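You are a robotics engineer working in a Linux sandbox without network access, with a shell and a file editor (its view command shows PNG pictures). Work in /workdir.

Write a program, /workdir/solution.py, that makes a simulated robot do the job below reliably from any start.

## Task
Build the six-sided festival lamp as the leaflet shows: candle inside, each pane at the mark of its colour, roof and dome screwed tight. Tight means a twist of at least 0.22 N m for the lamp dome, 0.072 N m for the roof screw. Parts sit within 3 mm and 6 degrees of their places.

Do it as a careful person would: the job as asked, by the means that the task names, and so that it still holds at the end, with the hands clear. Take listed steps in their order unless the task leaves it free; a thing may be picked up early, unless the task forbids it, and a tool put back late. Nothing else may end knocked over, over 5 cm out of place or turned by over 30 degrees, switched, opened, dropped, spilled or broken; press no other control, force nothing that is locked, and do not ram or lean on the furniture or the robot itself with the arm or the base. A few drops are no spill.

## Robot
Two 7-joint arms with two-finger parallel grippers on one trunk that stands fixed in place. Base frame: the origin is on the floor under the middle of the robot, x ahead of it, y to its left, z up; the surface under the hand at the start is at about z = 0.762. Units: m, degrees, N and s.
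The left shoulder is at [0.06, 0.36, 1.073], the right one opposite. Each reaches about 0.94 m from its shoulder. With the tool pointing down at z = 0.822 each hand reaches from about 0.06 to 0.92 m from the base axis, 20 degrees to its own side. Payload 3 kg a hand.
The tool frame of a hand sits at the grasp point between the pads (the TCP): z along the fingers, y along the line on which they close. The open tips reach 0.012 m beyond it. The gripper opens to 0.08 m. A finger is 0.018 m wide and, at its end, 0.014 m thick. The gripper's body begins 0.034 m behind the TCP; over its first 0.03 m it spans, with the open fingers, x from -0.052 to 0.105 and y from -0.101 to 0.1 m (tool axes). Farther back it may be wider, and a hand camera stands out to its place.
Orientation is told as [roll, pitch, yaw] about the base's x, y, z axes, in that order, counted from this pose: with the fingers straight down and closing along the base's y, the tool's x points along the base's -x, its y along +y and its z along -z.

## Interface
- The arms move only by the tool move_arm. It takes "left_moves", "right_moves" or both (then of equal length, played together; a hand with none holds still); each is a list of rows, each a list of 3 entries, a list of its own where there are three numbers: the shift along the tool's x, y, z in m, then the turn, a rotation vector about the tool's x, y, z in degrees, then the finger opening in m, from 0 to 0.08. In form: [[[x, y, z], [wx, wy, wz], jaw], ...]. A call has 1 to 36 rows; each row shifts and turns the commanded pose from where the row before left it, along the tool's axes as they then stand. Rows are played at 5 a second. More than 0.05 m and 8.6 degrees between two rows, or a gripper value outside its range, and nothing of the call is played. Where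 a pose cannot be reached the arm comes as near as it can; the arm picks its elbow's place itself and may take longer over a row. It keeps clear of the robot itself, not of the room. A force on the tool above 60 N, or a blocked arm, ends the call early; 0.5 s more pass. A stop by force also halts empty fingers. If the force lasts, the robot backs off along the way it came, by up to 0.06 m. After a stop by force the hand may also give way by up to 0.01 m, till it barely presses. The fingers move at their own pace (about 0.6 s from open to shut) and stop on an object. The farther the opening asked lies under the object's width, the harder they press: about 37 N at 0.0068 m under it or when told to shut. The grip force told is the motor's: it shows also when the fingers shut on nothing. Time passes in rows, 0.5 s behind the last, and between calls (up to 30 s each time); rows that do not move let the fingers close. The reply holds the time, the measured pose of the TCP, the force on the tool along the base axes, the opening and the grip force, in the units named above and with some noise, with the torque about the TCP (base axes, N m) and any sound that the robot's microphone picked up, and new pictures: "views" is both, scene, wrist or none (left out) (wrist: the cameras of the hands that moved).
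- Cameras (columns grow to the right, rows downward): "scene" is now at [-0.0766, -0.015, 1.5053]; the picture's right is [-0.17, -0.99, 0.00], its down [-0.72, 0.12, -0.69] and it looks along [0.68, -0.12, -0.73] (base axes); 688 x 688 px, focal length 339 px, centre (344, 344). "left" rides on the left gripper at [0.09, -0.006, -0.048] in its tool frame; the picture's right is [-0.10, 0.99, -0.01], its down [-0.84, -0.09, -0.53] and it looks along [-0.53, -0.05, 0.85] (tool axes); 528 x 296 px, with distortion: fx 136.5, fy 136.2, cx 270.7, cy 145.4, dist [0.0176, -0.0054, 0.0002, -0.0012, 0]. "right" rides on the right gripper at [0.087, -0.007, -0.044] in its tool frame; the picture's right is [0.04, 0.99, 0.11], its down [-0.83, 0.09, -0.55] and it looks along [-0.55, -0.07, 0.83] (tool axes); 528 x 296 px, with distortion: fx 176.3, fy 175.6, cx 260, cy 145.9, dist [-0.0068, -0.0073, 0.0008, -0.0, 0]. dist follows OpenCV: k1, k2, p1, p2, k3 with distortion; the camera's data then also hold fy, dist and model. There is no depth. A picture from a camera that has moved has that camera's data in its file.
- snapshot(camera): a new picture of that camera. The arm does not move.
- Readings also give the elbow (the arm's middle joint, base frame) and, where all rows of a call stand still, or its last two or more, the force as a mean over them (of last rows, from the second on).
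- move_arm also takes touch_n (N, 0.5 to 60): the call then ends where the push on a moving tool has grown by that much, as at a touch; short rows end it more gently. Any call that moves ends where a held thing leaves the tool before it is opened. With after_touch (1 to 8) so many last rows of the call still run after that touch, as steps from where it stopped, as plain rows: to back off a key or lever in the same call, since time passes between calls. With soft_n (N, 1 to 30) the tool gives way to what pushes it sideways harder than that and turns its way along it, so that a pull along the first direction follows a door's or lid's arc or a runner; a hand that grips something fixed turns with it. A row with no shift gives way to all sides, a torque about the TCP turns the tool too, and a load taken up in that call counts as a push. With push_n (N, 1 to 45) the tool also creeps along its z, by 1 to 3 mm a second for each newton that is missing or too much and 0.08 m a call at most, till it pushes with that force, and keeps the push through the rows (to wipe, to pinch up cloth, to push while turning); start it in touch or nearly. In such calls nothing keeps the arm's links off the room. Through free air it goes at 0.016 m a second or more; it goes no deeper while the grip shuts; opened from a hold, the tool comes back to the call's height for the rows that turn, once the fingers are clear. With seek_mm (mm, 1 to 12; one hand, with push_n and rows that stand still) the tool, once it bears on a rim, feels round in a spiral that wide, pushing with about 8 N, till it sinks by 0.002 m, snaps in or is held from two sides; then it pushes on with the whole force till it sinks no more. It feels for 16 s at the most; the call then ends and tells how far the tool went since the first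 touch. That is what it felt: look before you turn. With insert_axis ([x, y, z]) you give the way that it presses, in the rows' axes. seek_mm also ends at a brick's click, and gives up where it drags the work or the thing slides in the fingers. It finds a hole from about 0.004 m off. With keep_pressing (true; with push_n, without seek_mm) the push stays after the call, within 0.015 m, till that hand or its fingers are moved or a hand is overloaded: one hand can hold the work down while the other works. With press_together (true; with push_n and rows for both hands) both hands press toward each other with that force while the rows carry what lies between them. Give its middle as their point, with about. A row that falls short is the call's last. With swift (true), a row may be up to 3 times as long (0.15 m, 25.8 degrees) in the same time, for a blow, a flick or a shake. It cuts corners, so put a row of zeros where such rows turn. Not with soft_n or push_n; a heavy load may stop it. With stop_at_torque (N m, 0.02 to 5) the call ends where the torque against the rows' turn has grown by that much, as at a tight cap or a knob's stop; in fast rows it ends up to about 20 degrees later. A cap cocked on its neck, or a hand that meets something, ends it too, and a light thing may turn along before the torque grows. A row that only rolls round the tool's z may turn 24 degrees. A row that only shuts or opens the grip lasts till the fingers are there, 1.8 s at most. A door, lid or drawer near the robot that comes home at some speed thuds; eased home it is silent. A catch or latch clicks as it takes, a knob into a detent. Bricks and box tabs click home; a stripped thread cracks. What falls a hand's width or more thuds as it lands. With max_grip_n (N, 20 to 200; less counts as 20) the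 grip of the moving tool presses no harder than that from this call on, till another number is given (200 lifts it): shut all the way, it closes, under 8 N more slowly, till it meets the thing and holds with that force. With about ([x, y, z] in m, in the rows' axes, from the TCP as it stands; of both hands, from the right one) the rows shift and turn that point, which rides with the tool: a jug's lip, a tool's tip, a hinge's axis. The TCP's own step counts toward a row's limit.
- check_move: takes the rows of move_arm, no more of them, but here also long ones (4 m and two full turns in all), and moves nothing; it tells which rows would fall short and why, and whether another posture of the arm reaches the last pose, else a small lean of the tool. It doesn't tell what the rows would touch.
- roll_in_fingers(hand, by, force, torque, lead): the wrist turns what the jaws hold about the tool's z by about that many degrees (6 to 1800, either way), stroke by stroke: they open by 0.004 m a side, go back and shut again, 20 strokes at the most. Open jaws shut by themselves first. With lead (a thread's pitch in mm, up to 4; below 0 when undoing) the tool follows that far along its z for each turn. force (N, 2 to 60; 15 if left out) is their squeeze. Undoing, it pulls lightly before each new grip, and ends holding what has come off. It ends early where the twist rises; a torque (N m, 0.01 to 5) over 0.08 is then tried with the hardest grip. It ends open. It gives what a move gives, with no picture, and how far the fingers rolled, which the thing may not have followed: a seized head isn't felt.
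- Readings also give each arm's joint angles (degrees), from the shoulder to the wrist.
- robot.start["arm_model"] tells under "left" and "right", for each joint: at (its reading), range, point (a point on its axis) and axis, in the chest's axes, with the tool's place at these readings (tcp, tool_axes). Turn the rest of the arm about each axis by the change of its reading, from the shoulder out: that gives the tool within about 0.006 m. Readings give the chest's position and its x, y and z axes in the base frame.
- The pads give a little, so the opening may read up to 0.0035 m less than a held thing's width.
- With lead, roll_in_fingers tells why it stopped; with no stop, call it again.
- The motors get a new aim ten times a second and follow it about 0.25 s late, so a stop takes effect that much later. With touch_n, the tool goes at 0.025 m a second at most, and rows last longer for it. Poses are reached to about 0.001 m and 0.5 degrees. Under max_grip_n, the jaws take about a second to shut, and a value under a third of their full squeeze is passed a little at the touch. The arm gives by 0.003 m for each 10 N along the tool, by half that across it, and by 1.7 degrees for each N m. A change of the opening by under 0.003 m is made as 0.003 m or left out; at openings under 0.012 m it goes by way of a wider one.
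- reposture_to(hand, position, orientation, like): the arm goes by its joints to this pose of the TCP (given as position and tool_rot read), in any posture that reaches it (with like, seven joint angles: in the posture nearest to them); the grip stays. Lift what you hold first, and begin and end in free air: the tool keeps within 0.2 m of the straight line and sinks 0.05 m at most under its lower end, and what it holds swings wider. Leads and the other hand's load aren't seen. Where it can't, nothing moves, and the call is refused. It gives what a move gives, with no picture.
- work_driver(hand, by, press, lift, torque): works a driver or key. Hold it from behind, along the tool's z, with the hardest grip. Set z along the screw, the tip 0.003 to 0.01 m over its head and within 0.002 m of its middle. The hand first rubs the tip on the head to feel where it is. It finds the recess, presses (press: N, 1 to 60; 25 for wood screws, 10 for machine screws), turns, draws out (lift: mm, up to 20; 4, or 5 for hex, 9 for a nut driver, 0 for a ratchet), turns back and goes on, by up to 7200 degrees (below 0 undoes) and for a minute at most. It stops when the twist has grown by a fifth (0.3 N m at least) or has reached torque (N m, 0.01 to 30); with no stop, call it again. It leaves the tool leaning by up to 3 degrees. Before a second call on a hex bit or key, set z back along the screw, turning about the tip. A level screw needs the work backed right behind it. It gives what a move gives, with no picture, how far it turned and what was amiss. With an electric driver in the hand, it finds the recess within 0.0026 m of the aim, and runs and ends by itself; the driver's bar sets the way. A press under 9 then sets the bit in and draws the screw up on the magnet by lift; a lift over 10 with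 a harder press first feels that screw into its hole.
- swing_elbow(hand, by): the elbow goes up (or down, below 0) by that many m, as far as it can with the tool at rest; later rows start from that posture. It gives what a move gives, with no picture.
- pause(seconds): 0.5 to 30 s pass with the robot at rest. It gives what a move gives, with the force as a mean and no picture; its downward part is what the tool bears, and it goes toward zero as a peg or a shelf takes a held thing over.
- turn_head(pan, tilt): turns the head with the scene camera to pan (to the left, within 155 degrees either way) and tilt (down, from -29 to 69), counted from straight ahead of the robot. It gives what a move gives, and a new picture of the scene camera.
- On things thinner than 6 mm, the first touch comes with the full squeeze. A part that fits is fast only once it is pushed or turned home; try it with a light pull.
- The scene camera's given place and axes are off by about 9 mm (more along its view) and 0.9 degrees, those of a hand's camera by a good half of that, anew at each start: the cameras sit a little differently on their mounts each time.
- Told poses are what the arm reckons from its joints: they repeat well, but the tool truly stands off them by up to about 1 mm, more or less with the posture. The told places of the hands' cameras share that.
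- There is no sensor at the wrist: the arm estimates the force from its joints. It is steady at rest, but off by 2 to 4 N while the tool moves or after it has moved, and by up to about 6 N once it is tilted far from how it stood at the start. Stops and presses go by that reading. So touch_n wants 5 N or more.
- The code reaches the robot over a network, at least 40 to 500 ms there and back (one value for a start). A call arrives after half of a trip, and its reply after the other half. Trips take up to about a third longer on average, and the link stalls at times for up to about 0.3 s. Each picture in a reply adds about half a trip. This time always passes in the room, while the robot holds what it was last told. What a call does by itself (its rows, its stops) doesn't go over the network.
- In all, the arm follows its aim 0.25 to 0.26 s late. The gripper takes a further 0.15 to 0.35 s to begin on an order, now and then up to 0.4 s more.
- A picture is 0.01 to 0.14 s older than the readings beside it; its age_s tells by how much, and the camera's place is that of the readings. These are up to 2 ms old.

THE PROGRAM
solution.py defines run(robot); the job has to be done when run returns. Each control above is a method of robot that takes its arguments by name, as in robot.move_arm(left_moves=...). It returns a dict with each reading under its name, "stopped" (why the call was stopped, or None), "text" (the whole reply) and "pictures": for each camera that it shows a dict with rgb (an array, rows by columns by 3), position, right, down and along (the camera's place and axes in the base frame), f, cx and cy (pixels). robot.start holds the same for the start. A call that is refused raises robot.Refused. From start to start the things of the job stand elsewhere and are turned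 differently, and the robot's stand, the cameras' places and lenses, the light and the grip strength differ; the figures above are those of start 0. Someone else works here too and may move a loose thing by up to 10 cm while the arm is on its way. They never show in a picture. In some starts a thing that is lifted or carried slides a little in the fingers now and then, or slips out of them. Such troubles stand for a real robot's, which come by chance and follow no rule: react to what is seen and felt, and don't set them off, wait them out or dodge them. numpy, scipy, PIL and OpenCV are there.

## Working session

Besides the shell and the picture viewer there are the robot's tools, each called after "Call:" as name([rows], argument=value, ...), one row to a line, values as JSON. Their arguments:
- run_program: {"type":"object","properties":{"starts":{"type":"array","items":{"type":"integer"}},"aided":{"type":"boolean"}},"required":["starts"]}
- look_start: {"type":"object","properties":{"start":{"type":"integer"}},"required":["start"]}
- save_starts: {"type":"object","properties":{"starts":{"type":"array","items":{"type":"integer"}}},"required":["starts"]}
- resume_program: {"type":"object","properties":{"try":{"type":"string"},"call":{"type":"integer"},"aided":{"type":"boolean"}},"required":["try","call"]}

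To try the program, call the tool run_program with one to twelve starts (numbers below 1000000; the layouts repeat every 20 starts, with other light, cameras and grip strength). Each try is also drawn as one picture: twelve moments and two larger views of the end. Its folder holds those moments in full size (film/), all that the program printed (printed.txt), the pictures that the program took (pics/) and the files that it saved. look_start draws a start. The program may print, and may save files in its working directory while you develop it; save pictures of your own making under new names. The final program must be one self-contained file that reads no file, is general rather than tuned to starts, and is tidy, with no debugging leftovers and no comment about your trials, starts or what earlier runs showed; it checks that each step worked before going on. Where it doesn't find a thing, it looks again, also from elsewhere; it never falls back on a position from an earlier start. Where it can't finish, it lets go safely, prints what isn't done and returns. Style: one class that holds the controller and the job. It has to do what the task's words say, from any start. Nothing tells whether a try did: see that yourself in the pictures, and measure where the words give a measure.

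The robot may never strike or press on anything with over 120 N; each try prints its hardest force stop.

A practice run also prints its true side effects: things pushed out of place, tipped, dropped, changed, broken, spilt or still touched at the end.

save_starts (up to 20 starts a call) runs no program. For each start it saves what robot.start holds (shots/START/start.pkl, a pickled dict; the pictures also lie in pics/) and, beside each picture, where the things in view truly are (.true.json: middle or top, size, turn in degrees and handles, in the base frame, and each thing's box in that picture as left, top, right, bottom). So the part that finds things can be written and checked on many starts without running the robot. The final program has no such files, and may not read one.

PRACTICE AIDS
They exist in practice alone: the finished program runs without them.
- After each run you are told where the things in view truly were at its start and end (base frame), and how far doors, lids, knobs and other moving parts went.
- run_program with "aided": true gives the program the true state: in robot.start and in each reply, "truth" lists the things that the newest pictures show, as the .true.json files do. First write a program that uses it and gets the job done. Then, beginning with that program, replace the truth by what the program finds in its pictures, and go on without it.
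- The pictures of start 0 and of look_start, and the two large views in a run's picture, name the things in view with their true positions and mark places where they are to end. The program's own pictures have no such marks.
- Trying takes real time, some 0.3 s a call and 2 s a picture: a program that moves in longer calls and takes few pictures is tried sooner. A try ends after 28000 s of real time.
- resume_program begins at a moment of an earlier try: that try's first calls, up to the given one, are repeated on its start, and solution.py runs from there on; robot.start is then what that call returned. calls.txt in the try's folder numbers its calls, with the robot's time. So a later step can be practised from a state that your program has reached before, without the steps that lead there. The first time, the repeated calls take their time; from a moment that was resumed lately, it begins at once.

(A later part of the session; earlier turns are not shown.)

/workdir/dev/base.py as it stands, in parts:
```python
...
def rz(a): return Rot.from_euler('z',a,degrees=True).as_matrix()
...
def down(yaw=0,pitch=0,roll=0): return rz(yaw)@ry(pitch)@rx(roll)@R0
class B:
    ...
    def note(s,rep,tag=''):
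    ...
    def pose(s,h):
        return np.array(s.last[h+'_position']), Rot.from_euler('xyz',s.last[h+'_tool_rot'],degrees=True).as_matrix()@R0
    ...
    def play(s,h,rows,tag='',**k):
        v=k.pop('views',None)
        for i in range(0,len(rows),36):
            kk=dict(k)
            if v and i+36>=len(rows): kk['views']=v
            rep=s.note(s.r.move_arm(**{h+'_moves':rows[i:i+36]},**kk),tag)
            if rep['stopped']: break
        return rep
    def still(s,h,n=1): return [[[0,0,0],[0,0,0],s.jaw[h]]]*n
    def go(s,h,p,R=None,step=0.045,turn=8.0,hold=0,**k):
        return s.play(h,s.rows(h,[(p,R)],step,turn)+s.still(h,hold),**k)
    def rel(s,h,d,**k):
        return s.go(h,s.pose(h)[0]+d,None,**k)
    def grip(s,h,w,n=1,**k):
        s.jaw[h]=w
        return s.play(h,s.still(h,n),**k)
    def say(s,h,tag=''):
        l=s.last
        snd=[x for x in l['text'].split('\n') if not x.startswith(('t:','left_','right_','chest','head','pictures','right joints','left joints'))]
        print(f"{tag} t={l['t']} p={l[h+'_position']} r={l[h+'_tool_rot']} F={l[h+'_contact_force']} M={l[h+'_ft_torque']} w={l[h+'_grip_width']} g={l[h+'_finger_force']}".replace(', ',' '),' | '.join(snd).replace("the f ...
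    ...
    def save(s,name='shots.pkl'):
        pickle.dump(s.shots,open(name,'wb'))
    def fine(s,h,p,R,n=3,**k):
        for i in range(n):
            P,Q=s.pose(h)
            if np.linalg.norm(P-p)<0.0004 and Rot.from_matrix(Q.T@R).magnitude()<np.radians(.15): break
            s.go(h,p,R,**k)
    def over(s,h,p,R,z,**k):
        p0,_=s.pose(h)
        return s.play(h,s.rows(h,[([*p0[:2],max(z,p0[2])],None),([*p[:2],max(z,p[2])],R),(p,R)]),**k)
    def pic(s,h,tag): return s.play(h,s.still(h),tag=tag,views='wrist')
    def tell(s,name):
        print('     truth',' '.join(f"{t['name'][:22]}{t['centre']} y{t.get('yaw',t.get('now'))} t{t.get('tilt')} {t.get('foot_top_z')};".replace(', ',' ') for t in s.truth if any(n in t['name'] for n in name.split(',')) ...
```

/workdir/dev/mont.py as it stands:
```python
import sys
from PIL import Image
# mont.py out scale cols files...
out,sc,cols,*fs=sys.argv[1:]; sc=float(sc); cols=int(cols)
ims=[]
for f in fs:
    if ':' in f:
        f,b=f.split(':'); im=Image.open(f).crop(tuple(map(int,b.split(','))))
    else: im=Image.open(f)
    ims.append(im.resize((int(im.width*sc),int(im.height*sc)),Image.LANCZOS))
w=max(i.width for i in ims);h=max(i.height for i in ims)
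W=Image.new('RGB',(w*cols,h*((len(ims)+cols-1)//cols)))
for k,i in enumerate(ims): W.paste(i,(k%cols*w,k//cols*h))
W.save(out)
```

Call:
resume_program(try="005_start14", call=105, aided=true)

```text
start 14: the program ran to its end; ended at 245 s after 50 calls; force stops 0; side effects: the hand isn't clear of mosaic roof; picture: runs/009_start14/film.png
truly, at the start (base frame, m): red mosaic pane middle [0.57, 0.097, 0.842], turned 170.0 degrees; blue mosaic pane middle [0.574, 0.216, 0.842], turned 17.0 degrees; yellow mosaic pane middle [0.494, 0.098, 0.842], turned -1.0 degrees; red mosaic pane middle [0.39, 0.103, 0.842], turned 15.0 degrees; blue mosaic pane middle [0.484, 0.219, 0.842], turned 167.0 degrees; yellow mosaic pane middle [0.404, 0.225, 0.842], turned 168.0 degrees; battery candle middle [0.402, -0.202, 0.838], turned 104.0 degrees; lamp roof middle [0.375, -0.369, 0.808], turned 145.0 degrees; roof screw middle [0.345, -0.196, 0.805], turned 113.0 degrees; roof screw middle [0.344, -0.226, 0.805], turned 66.0 degrees; lamp dome middle [0.532, -0.292, 0.825], turned 41.0 degrees; electric cross screwdriver middle [0.547, -0.409, 0.949], turned -92.0 degrees; way bar (green end pushed in: it drives in; red: o middle [0.542, -0.408, 0.898], slid to 0.005 (shut -0.005, open 0.005); electric cross screwdriver shaft middle [0.548, -0.408, 0.845], turned to -0.0 degrees (shut 0.0, open 360.0); tool block middle [0.548, -0.408, 0.825], turned -92.0 degrees; lamp frame middle [0.494, -0.071, 0.851], turned -92.0 degrees
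truly, at the end (base frame, m): red mosaic pane middle [0.552, -0.073, 0.858], turned 88.0 degrees; blue mosaic pane middle [0.525, -0.022, 0.858], turned -32.0 degrees; yellow mosaic pane middle [0.467, -0.02, 0.858], turned 28.0 degrees; red mosaic pane middle [0.438, -0.069, 0.858], turned -92.0 degrees; blue mosaic pane middle [0.465, -0.119, 0.858], turned 148.0 degrees; yellow mosaic pane middle [0.522, -0.121, 0.858], turned -152.0 degrees; battery candle middle [0.494, -0.071, 0.854], turned 77.0 degrees; lamp roof middle [0.495, -0.071, 0.924], turned 88.0 degrees; roof screw middle [0.345, -0.196, 0.805], turned 113.0 degrees; lamp dome middle [0.532, -0.291, 0.825], turned 41.0 degrees; lamp frame middle [0.494, -0.071, 0.851], turned -92.0 degrees; lamp board middle [0.474, -0.07, 0.794], turned -92.0 degrees; festival lamp leaflet middle [0.798, -0.095, 0.92], turned -98.0 degrees; electric cross screwdriver middle [0.547, -0.409, 0.949], turned -92.0 degrees; electric cross screwdriver shaft middle [0.548, -0.408, 0.845], turned to -0.0 degrees (shut 0.0, open 360.0); tool block middle [0.548, -0.408, 0.825], turned -92.0 degrees
truly, parts that move: way bar (green end pushed in: it drives in; red: o slides from -5 (shut) to 5 (open) mm: 5 at the start, 5 to 5 on the way, 5 at the end; electric cross screwdriver shaft turns from 0 (shut) to 360 (open) degrees: -0 at the start, -0 to -0 on the way, -0 at the end
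-0.1167 1.0051] r=[0.1 6.6 27.8] F=[-0.6 -0.7 1.3] M=[-0.02 -0.06 -0.06] w=0.0041 g=44.2 
leaning off=0.1 n=-0.2 d=2.8 t=201.1 p=[0.5327 -0.1154 1.0057] r=[0.0 7.6 28.3] F=[-2.5 -1.3 0.4] M=[-0.25 0.27 -0.01] w=0.0041 g=44.2 
both in off=-0.4 n=-0.5 d=7.4 t=202.9 p=[0.5324 -0.116 1.0011] r=[0.0 7.6 28.3] F=[-3.6 -0.5 -0.1] M=[-0.3 0.11 0.04] w=0.0041 g=43.9 
righted off=0.6 n=0.1 d=8.8 t=204.3 p=[0.5218 -0.1205 0.9972] r=[-0.1 0.1 27.8] F=[-1.9 -1.6 -0.2] M=[0.08 0.19 -0.05] w=0.0041 g=44.4 
     truth yellow mosaic pane[0.467 -0.02 0.858] y28.0 t0 [0.806 0.91]; yellow mosaic pane[0.522 -0.12 0.955] y-152.0 t0 [0.903 1.007]; lamp frame[0.494 -0.071 0.851] y-92.0 t0 [0.79 0.912];
past ledge off=0.9 n=0.4 d=20.1 t=206.2 p=[0.5217 -0.1208 0.9858] r=[0.2 -0.2 27.8] F=[-0.1 -0.5 -0.5] M=[0.03 -0.04 -0.01] w=0.0041 g=44.3 
down t=210.0 p=[0.5215 -0.1213 0.9074] r=[0.3 -0.3 27.8] F=[-0.5 -0.6 0.6] M=[0.06 -0.08 -0.01] w=0.0041 g=44.3 
home t=212.0 p=[0.5217 -0.1208 0.9] r=[-0.1 -0.1 28.3] F=[-2.8 -1.3 1.9] M=[0.11 -0.22 0.02] w=0.0041 g=43.9 stopped in row 6 (left hand): TOUCH
     truth yellow mosaic pane[0.467 -0.02 0.858] y28.0 t0 [0.806 0.91]; yellow mosaic pane[0.522 -0.121 0.858] y-152.0 t0 [0.806 0.91]; lamp frame[0.494 -0.071 0.851] y-92.0 t0 [0.79 0.912];
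over roof t=221.4 p=[0.3744 -0.3695 0.8703] r=[0.0 -0.1 55.3] F=[-2.1 -0.6 -0.1] M=[0.11 -0.37 0.05] w=0.0398 g=0.0 
at roof t=224.6 p=[0.3744 -0.3698 0.8147] r=[-0.1 -0.1 55.2] F=[0.9 -0.5 -0.7] M=[0.21 0.05 -0.16] w=0.0398 g=0.0 
gripped t=225.8 p=[0.3742 -0.3698 0.8147] r=[-0.2 0.4 55.2] F=[1.7 0.2 -0.6] M=[0.2 0.2 -0.31] w=0.0156 g=44.2 
     truth lamp roof[0.375 -0.369 0.808] y145.0 t0 [0.79 0.827];
lifted t=228.1 p=[0.3746 -0.3706 0.9607] r=[0.0 0.0 55.3] F=[1.1 -0.4 -3.3] M=[0.14 -0.05 0.08] w=0.0156 g=43.6 
     truth lamp roof[0.375 -0.37 0.954] y146.0 t0 [0.935 0.974];
over frame t=235.6 p=[0.4949 -0.0712 0.9449] r=[-0.1 -0.2 -2.2] F=[-0.2 -1.1 -3.1] M=[0.23 -0.19 -0.13] w=0.0156 g=43.9 
     truth lamp roof[0.496 -0.071 0.939] y88.0 t1 [0.919 0.958]; lamp frame[0.494 -0.071 0.851] y-92.0 t0 [0.79 0.912];
roof down t=238.9 p=[0.4947 -0.0714 0.9308] r=[-0.1 -0.2 -1.7] F=[0.9 -0.5 -1.1] M=[0.14 0.04 0.02] w=0.0156 g=43.7 stopped in row 13 (right hand): TOUCH
     truth lamp roof[0.495 -0.071 0.924] y88.0 t0 [0.906 0.943]; lamp frame[0.494 -0.071 0.851] y-92.0 t0 [0.79 0.912];
     truth lamp roof[0.495 -0.071 0.924] y88.0 t0 [0.906 0.943]; lamp frame[0.494 -0.071 0.851] y-92.0 t0 [0.79 0.912];
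```

```bash
cd /workdir
tail -1 runs/009_start14/calls.txt
cat > dev/e5.py <<'E'
def run(robot):
    b=B(robot); T=list(b.truth)
    F=np.array([.4945,-.0707,.790]); fy=-2.05; z0=F[2]; Z=lambda p,z:np.r_[p[:2],z0+z]
    def drive(tag,**k): b.note(robot.work_driver(hand=h,**k)); b.say(h,tag); b.pic(h,tag); b.tell('screw,frame,lamp roof')
    try:
        h='right'; b.jaw[h]=.07; R=down(88); D=np.array([.5468,-.4085]); L=.198
        b.over(h,Z(D,.26),R,z0+.27); b.fine(h,Z(D,.25),R); b.pic(h,'driver'); b.go(h,Z(D,.204),R,step=.01)
        b.grip(h,0.0,views='wrist',tag='driver_held'); b.say(h,'gripped'); b.tell('electric')
        b.go(h,Z(D,.30),R,step=.01,views='wrist',tag='driver_held'); b.say(h,'lifted'); b.tell('electric')
        for sc,sg in(([.345,-.196],1),([.344,-.226],-1)):
            b.over(h,Z(sc,.05+L),R,z0+.38); b.fine(h,Z(sc,.028+L),R); b.pic(h,'over_screw'); b.say(h,'over screw'); b.tell('screw')
            drive('pick',by=30,press=6,lift=18,torque=.05)
            H=F+rz(fy)@[0,.066*sg,0]
            b.over(h,Z(H,.16+L),R,z0+.38); b.fine(h,Z(H,.126+.011+.004+L),R); b.pic(h,'over_hole'); b.say(h,'over hole'); b.tell('screw')
            drive('drive',by=3600,press=10,lift=15,torque=.1)
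        b.over(h,Z(D,.29),R,z0+.38); b.fine(h,Z([.548,-.408],.275),R); b.pic(h,'over_block')
        b.go(h,Z([.548,-.408],.2),R,step=.005,touch_n=8); b.say(h,'driver back'); b.grip(h,.07); b.rel(h,[0,0,.07],views='wrist'); b.tell('electric')
    finally: b.save()
E
cat dev/base.py dev/e5.py > solution.py
```

```text
155 245.3 s move_arm
```

Call:
resume_program(try="009_start14", call=155, aided=true)

```text
start 14: the program ran to its end; ended at 517 s after 44 calls; force stops 4, the hardest at 90 N; side effects: none; picture: runs/010_start14/film.png
truly, at the start (base frame, m): red mosaic pane middle [0.57, 0.097, 0.842], turned 170.0 degrees; blue mosaic pane middle [0.574, 0.216, 0.842], turned 17.0 degrees; yellow mosaic pane middle [0.494, 0.098, 0.842], turned -1.0 degrees; red mosaic pane middle [0.39, 0.103, 0.842], turned 15.0 degrees; blue mosaic pane middle [0.484, 0.219, 0.842], turned 167.0 degrees; yellow mosaic pane middle [0.404, 0.225, 0.842], turned 168.0 degrees; battery candle middle [0.402, -0.202, 0.838], turned 104.0 degrees; lamp roof middle [0.375, -0.369, 0.808], turned 145.0 degrees; roof screw middle [0.345, -0.196, 0.805], turned 113.0 degrees; roof screw middle [0.344, -0.226, 0.805], turned 66.0 degrees; lamp dome middle [0.532, -0.292, 0.825], turned 41.0 degrees; electric cross screwdriver middle [0.547, -0.409, 0.949], turned -92.0 degrees; way bar (green end pushed in: it drives in; red: o middle [0.542, -0.408, 0.898], slid to 0.005 (shut -0.005, open 0.005); electric cross screwdriver shaft middle [0.548, -0.408, 0.845], turned to -0.0 degrees (shut 0.0, open 360.0); tool block middle [0.548, -0.408, 0.825], turned -92.0 degrees; lamp frame middle [0.494, -0.071, 0.851], turned -92.0 degrees
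truly, at the end (base frame, m): red mosaic pane middle [0.41, -0.138, 0.866], turned 170.0 degrees; blue mosaic pane middle [0.358, -0.158, 0.876], turned 51.0 degrees; yellow mosaic pane middle [0.348, -0.213, 0.882], turned 110.0 degrees; red mosaic pane middle [0.392, -0.25, 0.876], turned -10.0 degrees; blue mosaic pane middle [0.445, -0.231, 0.866], turned -129.0 degrees; yellow mosaic pane middle [0.454, -0.174, 0.86], turned -70.0 degrees; battery candle middle [0.424, -0.195, 0.865], turned 155.0 degrees; lamp roof middle [0.56, -0.527, 0.836], turned -136.0 degrees; lamp dome middle [0.532, -0.292, 0.825], turned 41.0 degrees; electric cross screwdriver shaft middle [0.532, -0.572, 0.877], turned to -2163.5 degrees (shut 0.0, open 360.0); tool block middle [0.547, -0.409, 0.825], turned -92.0 degrees; way bar (green end pushed in: it drives in; red: o middle [0.535, -0.62, 0.852], slid to 0.005 (shut -0.005, open 0.005); lamp frame middle [0.399, -0.195, 0.864], turned -10.0 degrees; electric cross screwdriver middle [0.547, -0.663, 0.828], turned 100.0 degrees
truly, parts that move: way bar (green end pushed in: it drives in; red: o slides from -5 (shut) to 5 (open) mm: 5 at the start, 5 to 5 on the way, 5 at the end; electric cross screwdriver shaft turns from 0 (shut) to 360 (open) degrees: -0 at the start, -2163.5 to -0 on the way, -2163.5 at the end
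0 t0 [0.79 0.912];
over hole t=358.7 p=[0.4962 -0.0057 1.1297] r=[0.0 0.0 87.8] F=[0.7 -0.3 -3.6] M=[0.1 -0.06 -0.08] w=0.0422 g=43.7 
     truth electric cross screwdr[0.496 -0.007 1.084] y-92.0 t0 [1.017 1.152]; electric cross screwdr[0.496 -0.006 0.981] y-239.8 tNone None;
drive t=418.1 p=[0.4956 -0.0055 1.0984] r=[-0.3 -0.2 88.0] F=[-1.1 1.0 -7.3] M=[-0.03 -0.35 0.09] w=0.0418 g=43.2 turned: 0.0 | stopped: it turns freely and follows no thread
     truth lamp roof[0.495 -0.071 0.924] y89.0 t0 [0.906 0.943]; electric cross screwdr[0.496 -0.006 1.053] y-92.0 t1 [0.986 1.12]; electric cross screwdr[0.496 -0.006 0.949] y-1002.5 tNone None; lamp frame[0.494 -0.071 0.851] y-92.0 t0 [0.79 0.912];
over screw t=425.7 p=[0.3528 -0.2229 1.1196] r=[0.3 -1.0 88.8] F=[-2.0 0.1 -0.9] M=[0.62 0.66 0.06] w=0.0425 g=44.1 stops so far: 4, the hardest at 90 N
     truth electric cross screwdr[0.352 -0.228 1.085] y-89.0 t7 [1.015 1.154]; electric cross screwdr[0.35 -0.215 0.982] y-2051.3 tNone None;
pick t=473.1 p=[0.3788 -0.2219 1.1477] r=[8.8 -0.5 74.8] F=[1.6 -0.6 -7.7] M=[0.27 0.0 -0.02] w=0.0425 g=43.7 stops so far: 4, the hardest at 90 N | turned: 0.0
     truth lamp roof[0.362 -0.268 0.958] y96.0 t24 [0.9 1.015]; electric cross screwdr[0.372 -0.225 1.114] y-104.0 t12 [1.042 1.185]; electric cross screwdr[0.359 -0.209 1.012] y-2163.5 tNone None; lamp frame[0.399 -0.196 0.864] y-9.0 t11 [0.782 0.946];
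over hole t=479.0 p=[0.4917 -0.1375 1.129] r=[-0.1 -0.1 88.3] F=[0.9 -0.7 -7.6] M=[0.29 0.13 0.03] w=0.0425 g=43.8 stops so far: 4, the hardest at 90 N
     truth electric cross screwdr[0.492 -0.142 1.094] y-89.0 t6 [1.025 1.164]; electric cross screwdr[0.491 -0.131 0.991] y-2163.5 tNone None;
drive t=505.9 p=[0.4977 -0.1395 1.0858] r=[0.1 -0.3 88.3] F=[1.1 -1.2 -3.0] M=[0.1 0.13 0.02] w=0.0425 g=43.9 stops so far: 4, the hardest at 90 N | turned: 0.0 | stopped: the bit has left its recess
     truth lamp roof[0.524 -0.188 0.92] y113.0 t11 [0.887 0.952]; electric cross screwdr[0.497 -0.144 1.051] y-89.0 t7 [0.982 1.12]; electric cross screwdr[0.496 -0.132 0.948] y-2163.5 tNone None; lamp frame[0.399 -0.195 0.864] y-10.0 t11 [0.783 0.946];
driver back t=514.6 p=[0.5482 -0.4078 1.047] r=[0.0 0.3 88.1] F=[-0.8 -1.3 -3.5] M=[0.16 -0.11 0.09] w=0.0425 g=43.8 stops so far: 4, the hardest at 90 N | stopped in row 6 (right hand): TOUCH
     truth electric cross screwdr[0.532 -0.572 0.877] y-2163.5 tNone None; electric cross screwdr[0.547 -0.663 0.828] y100.0 t118 [0.778 0.879];
```

```bash
cd /workdir && head -9 runs/010_start14/printed.txt; tail -46 runs/010_start14/calls.txt | head -28 | tr '\n' ';'; F=($(ls runs/010_start14/pics/*right.png)); echo ${F[@]##*/}; A=(); for f in ${F[@]:1:8}; do A+=($f:170,0,370,296); done; python3 dev/mont.py tmp/a.png 2 4 ${A[@]}
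```

```text
gripped t=255.2 p=[0.5472 -0.4082 0.9941] r=[-0.4 -0.3 87.8] F=[0.2 0.4 -1.5] M=[-0.03 -0.05 -0.12] w=0.0422 g=43.6 
     truth electric cross screwdr[0.547 -0.409 0.949] y-92.0 t1 [0.882 1.016];
lifted t=257.9 p=[0.5466 -0.4086 1.09] r=[0.2 0.1 88.3] F=[-0.6 -0.5 -6.3] M=[0.18 -0.22 -0.06] w=0.0422 g=43.8 
     truth electric cross screwdr[0.546 -0.41 1.045] y-92.0 t0 [0.978 1.112]; electric cross screwdr[0.546 -0.41 0.941] y0.0 tNone None;
over screw t=265.0 p=[0.3449 -0.1963 1.0157] r=[0.0 0.0 88.3] F=[0.5 0.1 -2.5] M=[0.12 0.12 -0.09] w=0.0422 g=43.7 
     truth roof screw[0.344 -0.226 0.805] y66.0 t0 [0.799 0.812]; electric cross screwdr[0.345 -0.197 0.97] y-92.0 t0 [0.903 1.038]; electric cross screwdr[0.345 -0.197 0.867] y0.0 tNone None;
pick t=351.9 p=[0.3443 -0.1975 1.0099] r=[0.0 0.0 88.2] F=[-1.4 -0.4 -3.6] M=[-0.04 -0.38 -0.04] w=0.0422 g=44.1 turned: 0.0 | stopped: the bit has found no recess
     truth lamp roof[0.495 -0.071 0.924] y88.0 t0 [0.906 0.943]; electric cross screwdr[0.344 -0.199 0.965] y-92.0 t0 [0.898 1.032]; electric cross screwdr[0.344 -0.198 0.861] y-239.8 tNone None; lamp frame[0.495 -0.071 0.851] y-92.0 t0 [0.79 0.912];
over hole t=358.7 p=[0.4962 -0.0057 1.1297] r=[0.0 0.0 87.8] F=[0.7 -0.3 -3.6] M=[0.1 -0.06 -0.08] w=0.0422 g=43.7 
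154 244.4 s move_arm;155 245.3 s move_arm;156 248.6 s move_arm;157 249.4 s move_arm;158 250.2 s move_arm;159 251.0 s move_arm;160 251.8 s move_arm;161 253.5 s move_arm;162 255.2 s move_arm;163 257.9 s move_arm;164 261.6 s move_arm;165 262.6 s move_arm;166 263.4 s move_arm;167 264.2 s move_arm;168 265.0 s move_arm;169 351.9 s work_driver;170 352.7 s move_arm;171 355.5 s move_arm;172 356.3 s move_arm;173 357.1 s move_arm;174 357.9 s move_arm;175 358.7 s move_arm;176 418.1 s work_driver;177 418.9 s move_arm;178 421.8 s move_arm;179 422.9 s move_arm;180 423.9 s move_arm;181 424.9 s move_arm;190_right.png 195_right.png 197_right.png 198_right.png 204_right.png 207_right.png 212_right.png 215_right.png 220_right.png 223_right.png 228_right.png 231_right.png 236_right.png 239_right.png
```

View /workdir/tmp/a.png

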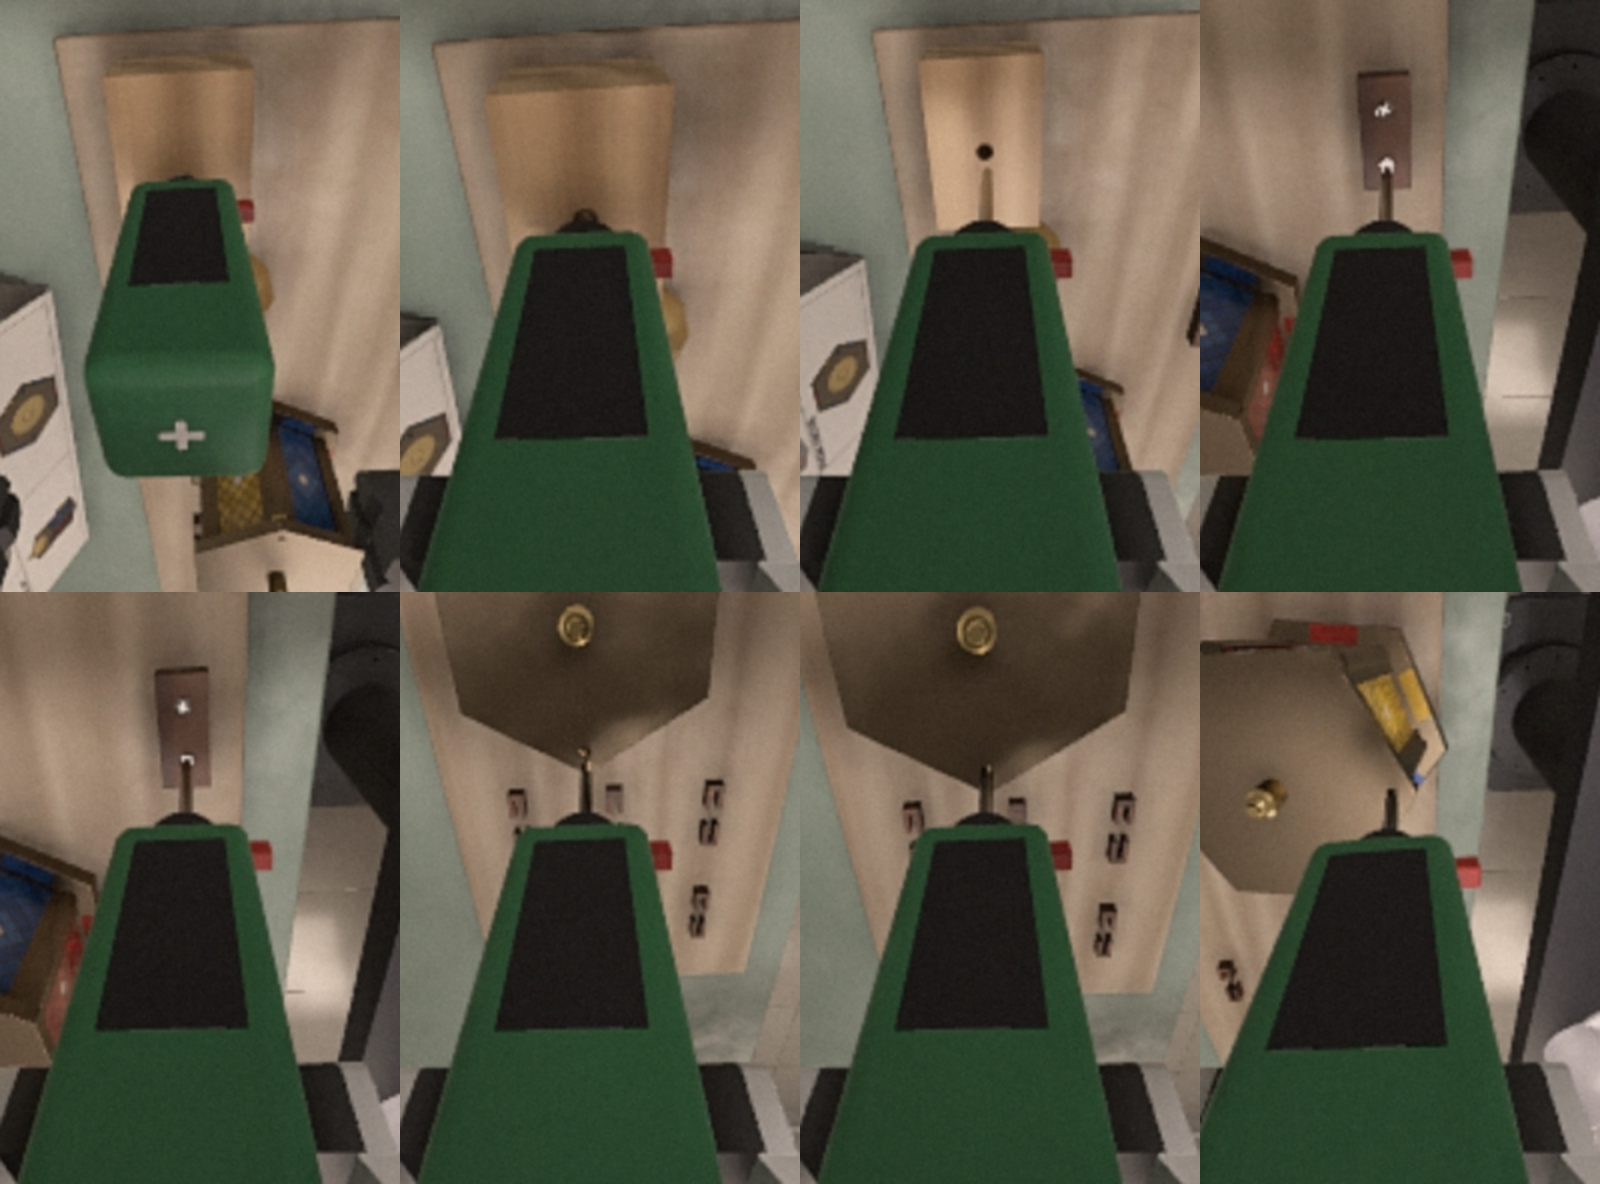

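```bash
cd /workdir
cat > dev/e6.py <<'E'
def run(robot):
    b=B(robot); T=list(b.truth)
    F=np.array([.4945,-.0707,.790]); fy=-2.05; z0=F[2]; Z=lambda p,z:np.r_[p[:2],z0+z]
    def drive(tag,**k): b.note(robot.work_driver(hand=h,**k)); b.say(h,tag+str(k)); r=b.last; b.pic(h,tag); b.tell('screw'); return r
    try:
        h='right'; R=down(88); L=.198; sc=[.345,-.196]
        for d,k in (((0,0),dict(by=360,press=8,lift=18)),((0,.001),dict(by=360,press=5,lift=18)),((0,-.001),dict(by=360,press=8,lift=18))):
            b.go(h,Z(np.add(sc,d),.028+L),R); b.fine(h,Z(np.add(sc,d),.028+L),R)
            r=drive('pick',**k); print({k:v for k,v in r.items() if not k.startswith(('left','right','chest','pic','text','truth'))})
            if b.pose(h)[0][2]>z0+L+.03: break
    finally: b.save()
E
cat dev/base.py dev/e6.py > solution.py
```

```text
(no output)
```

Call:
resume_program(try="010_start14", call=168, aided=true)

```text
start 14: the program ran to its end; ended at 452 s after 12 calls; force stops 0; side effects: mosaic tools power is still touched; picture: runs/011_start14/film.png
truly, at the start (base frame, m): red mosaic pane middle [0.57, 0.097, 0.842], turned 170.0 degrees; blue mosaic pane middle [0.574, 0.216, 0.842], turned 17.0 degrees; yellow mosaic pane middle [0.494, 0.098, 0.842], turned -1.0 degrees; red mosaic pane middle [0.39, 0.103, 0.842], turned 15.0 degrees; blue mosaic pane middle [0.484, 0.219, 0.842], turned 167.0 degrees; yellow mosaic pane middle [0.404, 0.225, 0.842], turned 168.0 degrees; battery candle middle [0.402, -0.202, 0.838], turned 104.0 degrees; lamp roof middle [0.375, -0.369, 0.808], turned 145.0 degrees; roof screw middle [0.345, -0.196, 0.805], turned 113.0 degrees; roof screw middle [0.344, -0.226, 0.805], turned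 66.0 degrees; lamp dome middle [0.532, -0.292, 0.825], turned 41.0 degrees; electric cross screwdriver middle [0.547, -0.409, 0.949], turned -92.0 degrees; way bar (green end pushed in: it drives in; red: o middle [0.542, -0.408, 0.898], slid to 0.005 (shut -0.005, open 0.005); electric cross screwdriver shaft middle [0.548, -0.408, 0.845], turned to -0.0 degrees (shut 0.0, open 360.0); tool block middle [0.548, -0.408, 0.825], turned -92.0 degrees; lamp frame middle [0.494, -0.071, 0.851], turned -92.0 degrees
truly, at the end (base frame, m): blue mosaic pane middle [0.525, -0.022, 0.858], turned -32.0 degrees; yellow mosaic pane middle [0.467, -0.02, 0.858], turned 28.0 degrees; red mosaic pane middle [0.438, -0.069, 0.858], turned -92.0 degrees; blue mosaic pane middle [0.465, -0.119, 0.858], turned 148.0 degrees; lamp roof middle [0.495, -0.071, 0.924], turned 88.0 degrees; roof screw middle [0.346, -0.197, 0.805], turned 111.0 degrees; lamp dome middle [0.532, -0.292, 0.825], turned 41.0 degrees; electric cross screwdriver middle [0.343, -0.197, 1.002], turned -158.0 degrees; way bar (green end pushed in: it drives in; red: o middle [0.342, -0.192, 0.951], slid to 0.005 (shut -0.005, open 0.005); electric cross screwdriver shaft middle [0.345, -0.197, 0.898], turned to -1083.9 degrees (shut 0.0, open 360.0); lamp frame middle [0.495, -0.071, 0.851], turned -92.0 degrees; lamp board middle [0.474, -0.07, 0.794], turned -92.0 degrees; tool block middle [0.547, -0.409, 0.825], turned -92.0 degrees
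truly, parts that move: way bar (green end pushed in: it drives in; red: o slides from -5 (shut) to 5 (open) mm: 5 at the start, 5 to 5 on the way, 5 at the end; electric cross screwdriver shaft turns from 0 (shut) to 360 (open) degrees: -0 at the start, -1083.9 to -0 on the way, -1083.9 at the end
pick{'by': 360 'press': 8 'lift': 18} t=354.4 p=[0.3436 -0.1997 1.0103] r=[0.0 -0.5 87.7] F=[0.0 0.4 -4.2] M=[-0.16 -0.31 -0.01] w=0.0422 g=43.5 turned: 0.0 | stopped: the bit has found no recess
     truth roof screw[0.344 -0.197 0.805] y-108.0 t0 [0.799 0.812]; roof screw[0.344 -0.226 0.805] y66.0 t0 [0.799 0.812]; electric cross screwdr[0.344 -0.2 0.965] y-92.0 t1 [0.897 1.032]; electric cross screwdr[0.344 -0.199 0.861] y-286.3 tNone None;
{'stopped': 'the bit has found no recess', 't': 354.4, 'head pan, tilt': [-10.1, 50.8], 'turned': 0.0}
pick{'by': 360 'press': 5 'lift': 18} t=451.6 p=[0.3431 -0.1967 1.0472] r=[-0.3 -0.8 22.2] F=[0.6 -0.5 -3.2] M=[0.1 -0.28 -0.05] w=0.0422 g=43.6 turned: 0.0 | stopped: nothing hangs on the bit
     truth roof screw[0.346 -0.197 0.805] y111.0 t0 [0.799 0.812]; electric cross screwdr[0.343 -0.197 1.002] y-158.0 t1 [0.934 1.069]; electric cross screwdr[0.345 -0.197 0.898] y-1083.9 tNone None;
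{'stopped': 'nothing hangs on the bit', 't': 451.6, 'head pan, tilt': [-10.1, 50.8], 'turned': 0.0}
```

```bash
cd /workdir && cat > dev/e6.py <<'E'
def run(robot):
    b=B(robot); T=list(b.truth)
    F=np.array([.4945,-.0707,.790]); fy=-2.05; z0=F[2]; Z=lambda p,z:np.r_[p[:2],z0+z]
    def rep(tag):
        P,Q=b.pose(h); tip=(P+Q[:,2]*L)*1000; l=b.last
        sh=[t for t in b.truth if 'shaft' in t['name']]; s=[t for t in b.truth if 'roof screw' in t['name'] and t['centre'][1]>-.21]
        print(tag,l['t'],tip.round(1),l[h+'_tool_rot'][2],'Fz',l[h+'_contact_force'][2],[(t['pivot'],t['now']) for t in sh],[(t['centre'],t['yaw'],t['tilt']) for t in s],(l['stopped'] or '')[:16])
    def aim(p,R):
        for i in range(4):
            P,Q=b.pose(h); e=p-(P+Q[:,2]*L)
            if np.linalg.norm(e)<.0004: break
            b.go(h,P+e,None)
    try:
        h='right'; R=down(88); L=.198; sc=[.345,-.196]
        for d in ((0,0),(0,.001),(.001,0),(0,-.001),(-.001,0)):
            aim(Z(np.add(sc,d),.025),R); b.pic(h,'a'); rep(f'over {d}')
            b.rel(h,[0,0,-.008],step=.0005,touch_n=5,views='wrist'); rep('  touch')
            b.rel(h,[0,0,.012],step=.002,views='wrist'); rep('  up')
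    finally: b.save()
E
cat dev/base.py dev/e6.py > solution.py
```

```text
(no output)
```

Call:
resume_program(try="010_start14", call=168, aided=true)

```text
start 14: the program ran to its end; ended at 310 s after 29 calls; force stops 0; side effects: mosaic tools power is still touched; picture: runs/012_start14/film.png
truly, at the start (base frame, m): red mosaic pane middle [0.57, 0.097, 0.842], turned 170.0 degrees; blue mosaic pane middle [0.574, 0.216, 0.842], turned 17.0 degrees; yellow mosaic pane middle [0.494, 0.098, 0.842], turned -1.0 degrees; red mosaic pane middle [0.39, 0.103, 0.842], turned 15.0 degrees; blue mosaic pane middle [0.484, 0.219, 0.842], turned 167.0 degrees; yellow mosaic pane middle [0.404, 0.225, 0.842], turned 168.0 degrees; battery candle middle [0.402, -0.202, 0.838], turned 104.0 degrees; lamp roof middle [0.375, -0.369, 0.808], turned 145.0 degrees; roof screw middle [0.345, -0.196, 0.805], turned 113.0 degrees; roof screw middle [0.344, -0.226, 0.805], turned 66.0 degrees; lamp dome middle [0.532, -0.292, 0.825], turned 41.0 degrees; electric cross screwdriver middle [0.547, -0.409, 0.949], turned -92.0 degrees; way bar (green end pushed in: it drives in; red: o middle [0.542, -0.408, 0.898], slid to 0.005 (shut -0.005, open 0.005); electric cross screwdriver shaft middle [0.548, -0.408, 0.845], turned to -0.0 degrees (shut 0.0, open 360.0); tool block middle [0.548, -0.408, 0.825], turned -92.0 degrees; lamp frame middle [0.494, -0.071, 0.851], turned -92.0 degrees
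truly, at the end (base frame, m): blue mosaic pane middle [0.525, -0.022, 0.858], turned -32.0 degrees; yellow mosaic pane middle [0.467, -0.02, 0.858], turned 28.0 degrees; red mosaic pane middle [0.438, -0.069, 0.858], turned -92.0 degrees; blue mosaic pane middle [0.465, -0.119, 0.858], turned 148.0 degrees; yellow mosaic pane middle [0.522, -0.121, 0.858], turned -152.0 degrees; lamp roof middle [0.495, -0.071, 0.924], turned 88.0 degrees; roof screw middle [0.344, -0.197, 0.805], turned 111.0 degrees; lamp dome middle [0.532, -0.291, 0.825], turned 41.0 degrees; electric cross screwdriver middle [0.344, -0.197, 0.975], turned -92.0 degrees; way bar (green end pushed in: it drives in; red: o middle [0.339, -0.197, 0.924], slid to 0.005 (shut -0.005, open 0.005); electric cross screwdriver shaft middle [0.344, -0.197, 0.871], turned to -22.3 degrees (shut 0.0, open 360.0); lamp frame middle [0.495, -0.071, 0.851], turned -92.0 degrees; lamp board middle [0.474, -0.07, 0.794], turned -92.0 degrees; tool block middle [0.547, -0.408, 0.825], turned -92.0 degrees
truly, parts that move: way bar (green end pushed in: it drives in; red: o slides from -5 (shut) to 5 (open) mm: 5 at the start, 5 to 5 on the way, 5 at the end; electric cross screwdriver shaft turns from 0 (shut) to 360 (open) degrees: -0 at the start, -22.3 to -0 on the way, -22.3 at the end
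over (0, 0) 269.2 [ 344.7 -195.9  815. ] 88.3 Fz -3.5 [([0.344, -0.196, 0.815], 0.0)] [([0.345, -0.196, 0.805], 113.0, 0)] 
  touch 272.8 [ 345.3 -195.7  810.1] 88.3 Fz -3.1 [([0.345, -0.196, 0.81], 0.0)] [([0.345, -0.196, 0.805], 113.0, 0)] stopped in row 1
  up 274.8 [ 344.6 -196.5  821.7] 88.2 Fz -4.9 [([0.344, -0.197, 0.822], 0.0)] [([0.345, -0.196, 0.805], 113.0, 0)] 
over (0, 0.001) 278.9 [ 345.9 -194.9  814.6] 88.3 Fz -2.6 [([0.346, -0.195, 0.814], 0.0)] [([0.345, -0.196, 0.805], 113.0, 0)] 
  touch 282.7 [ 345.3 -195.4  810. ] 88.2 Fz -3.7 [([0.345, -0.196, 0.81], -22.3)] [([0.345, -0.196, 0.805], 111.0, 0)] stopped in row 1
  up 285.6 [ 345.5 -195.3  821.5] 88.2 Fz -4.3 [([0.345, -0.196, 0.821], -22.3)] [([0.345, -0.196, 0.805], 111.0, 0)] 
over (0.001, 0) 289.5 [ 345.3 -196.3  815.1] 88.2 Fz -3.9 [([0.345, -0.197, 0.815], -22.3)] [([0.345, -0.196, 0.805], 111.0, 0)] 
  touch 293.4 [ 345.3 -195.5  809.9] 88.3 Fz -2.0 [([0.345, -0.196, 0.81], -22.3)] [([0.345, -0.196, 0.805], 111.0, 0)] stopped in row 1
  up 295.5 [ 345.3 -195.7  821.9] 88.2 Fz -4.4 [([0.345, -0.196, 0.821], -22.3)] [([0.345, -0.196, 0.805], 111.0, 0)] 
over (0, -0.001) 297.1 [ 344.9 -197.1  815.2] 88.2 Fz -3.6 [([0.345, -0.198, 0.815], -22.3)] [([0.345, -0.196, 0.805], 111.0, 0)] 
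  touch 300.7 [ 345.2 -196.3  810.1] 88.2 Fz -2.8 [([0.345, -0.197, 0.81], -22.3)] [([0.345, -0.197, 0.805], 111.0, 0)] stopped in row 1
  up 302.7 [ 344.8 -197.2  821.8] 88.3 Fz -4.8 [([0.345, -0.198, 0.822], -22.3)] [([0.345, -0.197, 0.805], 111.0, 0)] 
over (-0.001, 0) 304.3 [ 344.  -195.9  815.4] 88.2 Fz -3.5 [([0.344, -0.197, 0.815], -22.3)] [([0.345, -0.197, 0.805], 111.0, 0)] 
  touch 307.9 [ 344.7 -196.1  809.9] 88.2 Fz -1.5 [([0.344, -0.197, 0.81], -22.3)] [([0.344, -0.197, 0.805], 111.0, 0)] stopped in row 1
  up 310.0 [ 344.  -196.1  822. ] 88.2 Fz -3.2 [([0.344, -0.196, 0.822], -22.3)] [([0.344, -0.197, 0.805], 111.0, 0)]
```

```bash
cd /workdir && python3 - <<'E'
s=open('dev/e6.py').read()
a=s.index("        for d in"); e=s.index("    finally")
s=s[:a]+'''        def seat():
            aim(Z(np.add(sc,(.0003,0)),.025),R); b.rel(h,[0,0,-.008],step=.0005,touch_n=5,views='wrist'); rep('touch')
        def up(): b.rel(h,[0,0,.006],step=.0005,views='wrist'); rep('  up')
        seat(); b.play(h,b.still(h,10),push_n=6,views='wrist'); rep('  push6'); up()
        seat(); b.play(h,b.still(h,5)+[[[0,0,0],[0,0,4],0.]]*12+[[[0,0,0],[0,0,-4],0.]]*12,push_n=6,views='wrist'); rep('  push6 turn'); up()
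        seat()
        for i in range(4): b.rel(h,[0,0,-.001],hold=2,views='wrist'); rep('  press')
        up()
'''+s[e:]
open('dev/e6.py','w').write(s)
E
cat dev/base.py dev/e6.py > solution.py
```

```text
(no output)
```

Call:
resume_program(try="010_start14", call=168, aided=true)

```text
start 14: the program ran to its end; ended at 308 s after 21 calls; force stops 0; side effects: mosaic tools power is still touched; picture: runs/013_start14/film.png
truly, at the start (base frame, m): red mosaic pane middle [0.57, 0.097, 0.842], turned 170.0 degrees; blue mosaic pane middle [0.574, 0.216, 0.842], turned 17.0 degrees; yellow mosaic pane middle [0.494, 0.098, 0.842], turned -1.0 degrees; red mosaic pane middle [0.39, 0.103, 0.842], turned 15.0 degrees; blue mosaic pane middle [0.484, 0.219, 0.842], turned 167.0 degrees; yellow mosaic pane middle [0.404, 0.225, 0.842], turned 168.0 degrees; battery candle middle [0.402, -0.202, 0.838], turned 104.0 degrees; lamp roof middle [0.375, -0.369, 0.808], turned 145.0 degrees; roof screw middle [0.345, -0.196, 0.805], turned 113.0 degrees; roof screw middle [0.344, -0.226, 0.805], turned 66.0 degrees; lamp dome middle [0.532, -0.292, 0.825], turned 41.0 degrees; electric cross screwdriver middle [0.547, -0.409, 0.949], turned -92.0 degrees; way bar (green end pushed in: it drives in; red: o middle [0.542, -0.408, 0.898], slid to 0.005 (shut -0.005, open 0.005); electric cross screwdriver shaft middle [0.548, -0.408, 0.845], turned to -0.0 degrees (shut 0.0, open 360.0); tool block middle [0.548, -0.408, 0.825], turned -92.0 degrees; lamp frame middle [0.494, -0.071, 0.851], turned -92.0 degrees
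truly, at the end (base frame, m): blue mosaic pane middle [0.525, -0.022, 0.858], turned -32.0 degrees; yellow mosaic pane middle [0.467, -0.02, 0.858], turned 28.0 degrees; red mosaic pane middle [0.438, -0.069, 0.858], turned -92.0 degrees; blue mosaic pane middle [0.465, -0.119, 0.858], turned 148.0 degrees; yellow mosaic pane middle [0.522, -0.121, 0.858], turned -152.0 degrees; lamp roof middle [0.495, -0.071, 0.924], turned 88.0 degrees; roof screw middle [0.346, -0.197, 0.805], turned -134.0 degrees; roof screw middle [0.344, -0.226, 0.805], turned 66.0 degrees; lamp dome middle [0.532, -0.291, 0.825], turned 41.0 degrees; electric cross screwdriver middle [0.345, -0.198, 0.965], turned -92.0 degrees; way bar (green end pushed in: it drives in; red: o middle [0.34, -0.197, 0.914], slid to 0.005 (shut -0.005, open 0.005); electric cross screwdriver shaft middle [0.346, -0.197, 0.861], turned to -1033.0 degrees (shut 0.0, open 360.0); lamp frame middle [0.495, -0.071, 0.851], turned -92.0 degrees; lamp board middle [0.474, -0.07, 0.794], turned -92.0 degrees; tool block middle [0.547, -0.408, 0.825], turned -92.0 degrees
truly, parts that move: way bar (green end pushed in: it drives in; red: o slides from -5 (shut) to 5 (open) mm: 5 at the start, 5 to 5 on the way, 5 at the end; electric cross screwdriver shaft turns from 0 (shut) to 360 (open) degrees: -0 at the start, -1033 to -0 on the way, -1033 at the end
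touch 272.1 [ 345.1 -195.5  810.1] 88.3 Fz -1.8 [([0.345, -0.196, 0.81], 0.0)] [([0.345, -0.196, 0.805], 113.0, 0)] stopped in row 1
  push6 274.7 [ 345.1 -195.4  809.9] 88.2 Fz 3.3 [([0.345, -0.196, 0.81], -0.0)] [([0.345, -0.196, 0.805], 113.0, 0)] 
  up 278.7 [ 344.7 -196.   814.4] 88.2 Fz -2.0 [([0.345, -0.197, 0.814], -20.0)] [([0.345, -0.196, 0.805], 113.0, 0)] 
touch 285.5 [ 345.2 -195.9  810.2] 88.2 Fz -2.2 [([0.345, -0.196, 0.81], -20.0)] [([0.345, -0.196, 0.805], 113.0, 0)] stopped in row 1
  push6 turn 291.9 [ 346.3 -194.8  809.1] 88.1 Fz 1.5 [([0.346, -0.196, 0.809], -458.9)] [([0.346, -0.196, 0.805], 86.0, 0)] 
  up 295.3 [ 346.  -196.7  813.7] 87.9 Fz -4.7 [([0.346, -0.197, 0.814], -530.0)] [([0.345, -0.197, 0.805], 8.0, 0)] 
touch 300.1 [ 345.6 -196.1  808.9] 87.9 Fz -3.2 [([0.345, -0.197, 0.809], -530.0)] [([0.345, -0.197, 0.805], 8.0, 0)] stopped in row 1
  press 301.4 [ 345.7 -196.1  808.9] 87.9 Fz -0.9 [([0.345, -0.197, 0.809], -530.0)] [([0.345, -0.197, 0.805], 8.0, 0)] 
  press 302.6 [ 345.8 -196.   808.9] 88.0 Fz 2.7 [([0.346, -0.197, 0.809], -562.7)] [([0.346, -0.197, 0.805], -20.0, 0)] 
  press 303.9 [ 346.  -195.8  808.9] 88.0 Fz 4.7 [([0.346, -0.196, 0.809], -683.4)] [([0.346, -0.196, 0.805], -138.0, 0)] 
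  press 305.1 [ 346.2 -194.7  809. ] 88.1 Fz 6.9 [([0.346, -0.195, 0.809], -849.2)] [([0.346, -0.195, 0.805], 59.0, 0)] 
  up 308.4 [ 345.4 -196.6  811.8] 88.0 Fz -3.8 [([0.346, -0.197, 0.812], -1033.0)] [([0.346, -0.197, 0.805], -134.0, 0)]
```

```bash
cd /workdir && grep -n '300.1' runs/013_start14/calls.txt; python3 - <<'E'
s=open('dev/e6.py').read()
a=s.index("        seat(); b.play(h,b.still(h,10)"); e=s.index("    finally")
s=s[:a]+'''        def got(): return any(t['name']=='roof screw' and t['centre'][2]>.808 for t in b.truth)
        for i in range(3): b.rel(h,[0,0,.002],step=.0005,views='wrist'); rep('  up')
        if not got():
            seat(); b.rel(h,[0,0,.014],step=.004,views='wrist'); rep('  up fast')
        if not got():
            aim(Z(np.add(sc,(.0003,0)),.025),R); b.note(robot.work_driver(hand=h,by=1,press=4,lift=15)); rep('wd'); b.pic(h,'wd'); rep('wd')
'''+s[e:]
open('dev/e6.py','w').write(s)
E
cat dev/base.py dev/e6.py > solution.py
```

```text
184:184 300.1 s move_arm
```

Call:
resume_program(try="013_start14", call=184, aided=true)

```text
start 14: the program crashed; ended at 317 s after 14 calls; force stops 0; side effects: mosaic tools power is still touched; picture: runs/014_start14/film.png
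truly, at the start (base frame, m): red mosaic pane middle [0.57, 0.097, 0.842], turned 170.0 degrees; blue mosaic pane middle [0.574, 0.216, 0.842], turned 17.0 degrees; yellow mosaic pane middle [0.494, 0.098, 0.842], turned -1.0 degrees; red mosaic pane middle [0.39, 0.103, 0.842], turned 15.0 degrees; blue mosaic pane middle [0.484, 0.219, 0.842], turned 167.0 degrees; yellow mosaic pane middle [0.404, 0.225, 0.842], turned 168.0 degrees; battery candle middle [0.402, -0.202, 0.838], turned 104.0 degrees; lamp roof middle [0.375, -0.369, 0.808], turned 145.0 degrees; roof screw middle [0.345, -0.196, 0.805], turned 113.0 degrees; roof screw middle [0.344, -0.226, 0.805], turned 66.0 degrees; lamp dome middle [0.532, -0.292, 0.825], turned 41.0 degrees; electric cross screwdriver middle [0.547, -0.409, 0.949], turned -92.0 degrees; way bar (green end pushed in: it drives in; red: o middle [0.542, -0.408, 0.898], slid to 0.005 (shut -0.005, open 0.005); electric cross screwdriver shaft middle [0.548, -0.408, 0.845], turned to -0.0 degrees (shut 0.0, open 360.0); tool block middle [0.548, -0.408, 0.825], turned -92.0 degrees; lamp frame middle [0.494, -0.071, 0.851], turned -92.0 degrees
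truly, at the end (base frame, m): blue mosaic pane middle [0.525, -0.022, 0.858], turned -32.0 degrees; yellow mosaic pane middle [0.467, -0.02, 0.858], turned 28.0 degrees; red mosaic pane middle [0.438, -0.069, 0.858], turned -92.0 degrees; blue mosaic pane middle [0.465, -0.119, 0.858], turned 148.0 degrees; yellow mosaic pane middle [0.522, -0.121, 0.858], turned -152.0 degrees; lamp roof middle [0.495, -0.071, 0.924], turned 88.0 degrees; roof screw middle [0.344, -0.197, 0.805], turned 8.0 degrees; roof screw middle [0.344, -0.226, 0.805], turned 66.0 degrees; lamp dome middle [0.532, -0.291, 0.825], turned 41.0 degrees; electric cross screwdriver middle [0.345, -0.198, 0.968], turned -92.0 degrees; way bar (green end pushed in: it drives in; red: o middle [0.34, -0.198, 0.918], slid to 0.005 (shut -0.005, open 0.005); electric cross screwdriver shaft middle [0.345, -0.198, 0.864], turned to -530.0 degrees (shut 0.0, open 360.0); lamp frame middle [0.495, -0.071, 0.851], turned -92.0 degrees; lamp board middle [0.474, -0.07, 0.794], turned -92.0 degrees; tool block middle [0.547, -0.408, 0.825], turned -92.0 degrees
truly, parts that move: way bar (green end pushed in: it drives in; red: o slides from -5 (shut) to 5 (open) mm: 5 at the start, 5 to 5 on the way, 5 at the end; electric cross screwdriver shaft turns from 0 (shut) to 360 (open) degrees: -0 at the start, -530 to -0 on the way, -530 at the end
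  up 301.8 [ 345.4 -196.4  810.9] 87.9 Fz -4.5 [([0.345, -0.197, 0.811], -530.0)] [([0.345, -0.197, 0.805], 8.0, 0)] 
  up 303.4 [ 345.4 -196.1  812.7] 87.9 Fz -4.0 [([0.345, -0.197, 0.813], -530.0)] [([0.345, -0.197, 0.805], 8.0, 0)] 
  up 305.1 [ 345.6 -196.4  814.8] 87.9 Fz -3.4 [([0.345, -0.197, 0.815], -530.0)] [([0.345, -0.197, 0.805], 8.0, 0)] 
touch 312.2 [ 344.7 -195.6  809.2] 87.9 Fz -3.2 [([0.345, -0.196, 0.809], -530.0)] [([0.345, -0.197, 0.805], 8.0, 0)] stopped in row 1
  up fast 313.6 [ 344.5 -196.2  822.6] 87.9 Fz -4.1 [([0.344, -0.197, 0.822], -530.0)] [([0.344, -0.197, 0.805], 8.0, 0)] 
Traceback (most recent call last):
  File "solution.py", line 102, in run
    aim(Z(np.add(sc,(.0003,0)),.025),R); b.note(robot.work_driver(hand=h,by=1,press=4,lift=15)); rep('wd'); b.pic(h,'wd'); rep('wd')
                                                ~~~~~~~~~~~~~~~~~^^^^^^^^^^^^^^^^^^^^^^^^^^^^^
Refused: too small a turn
```

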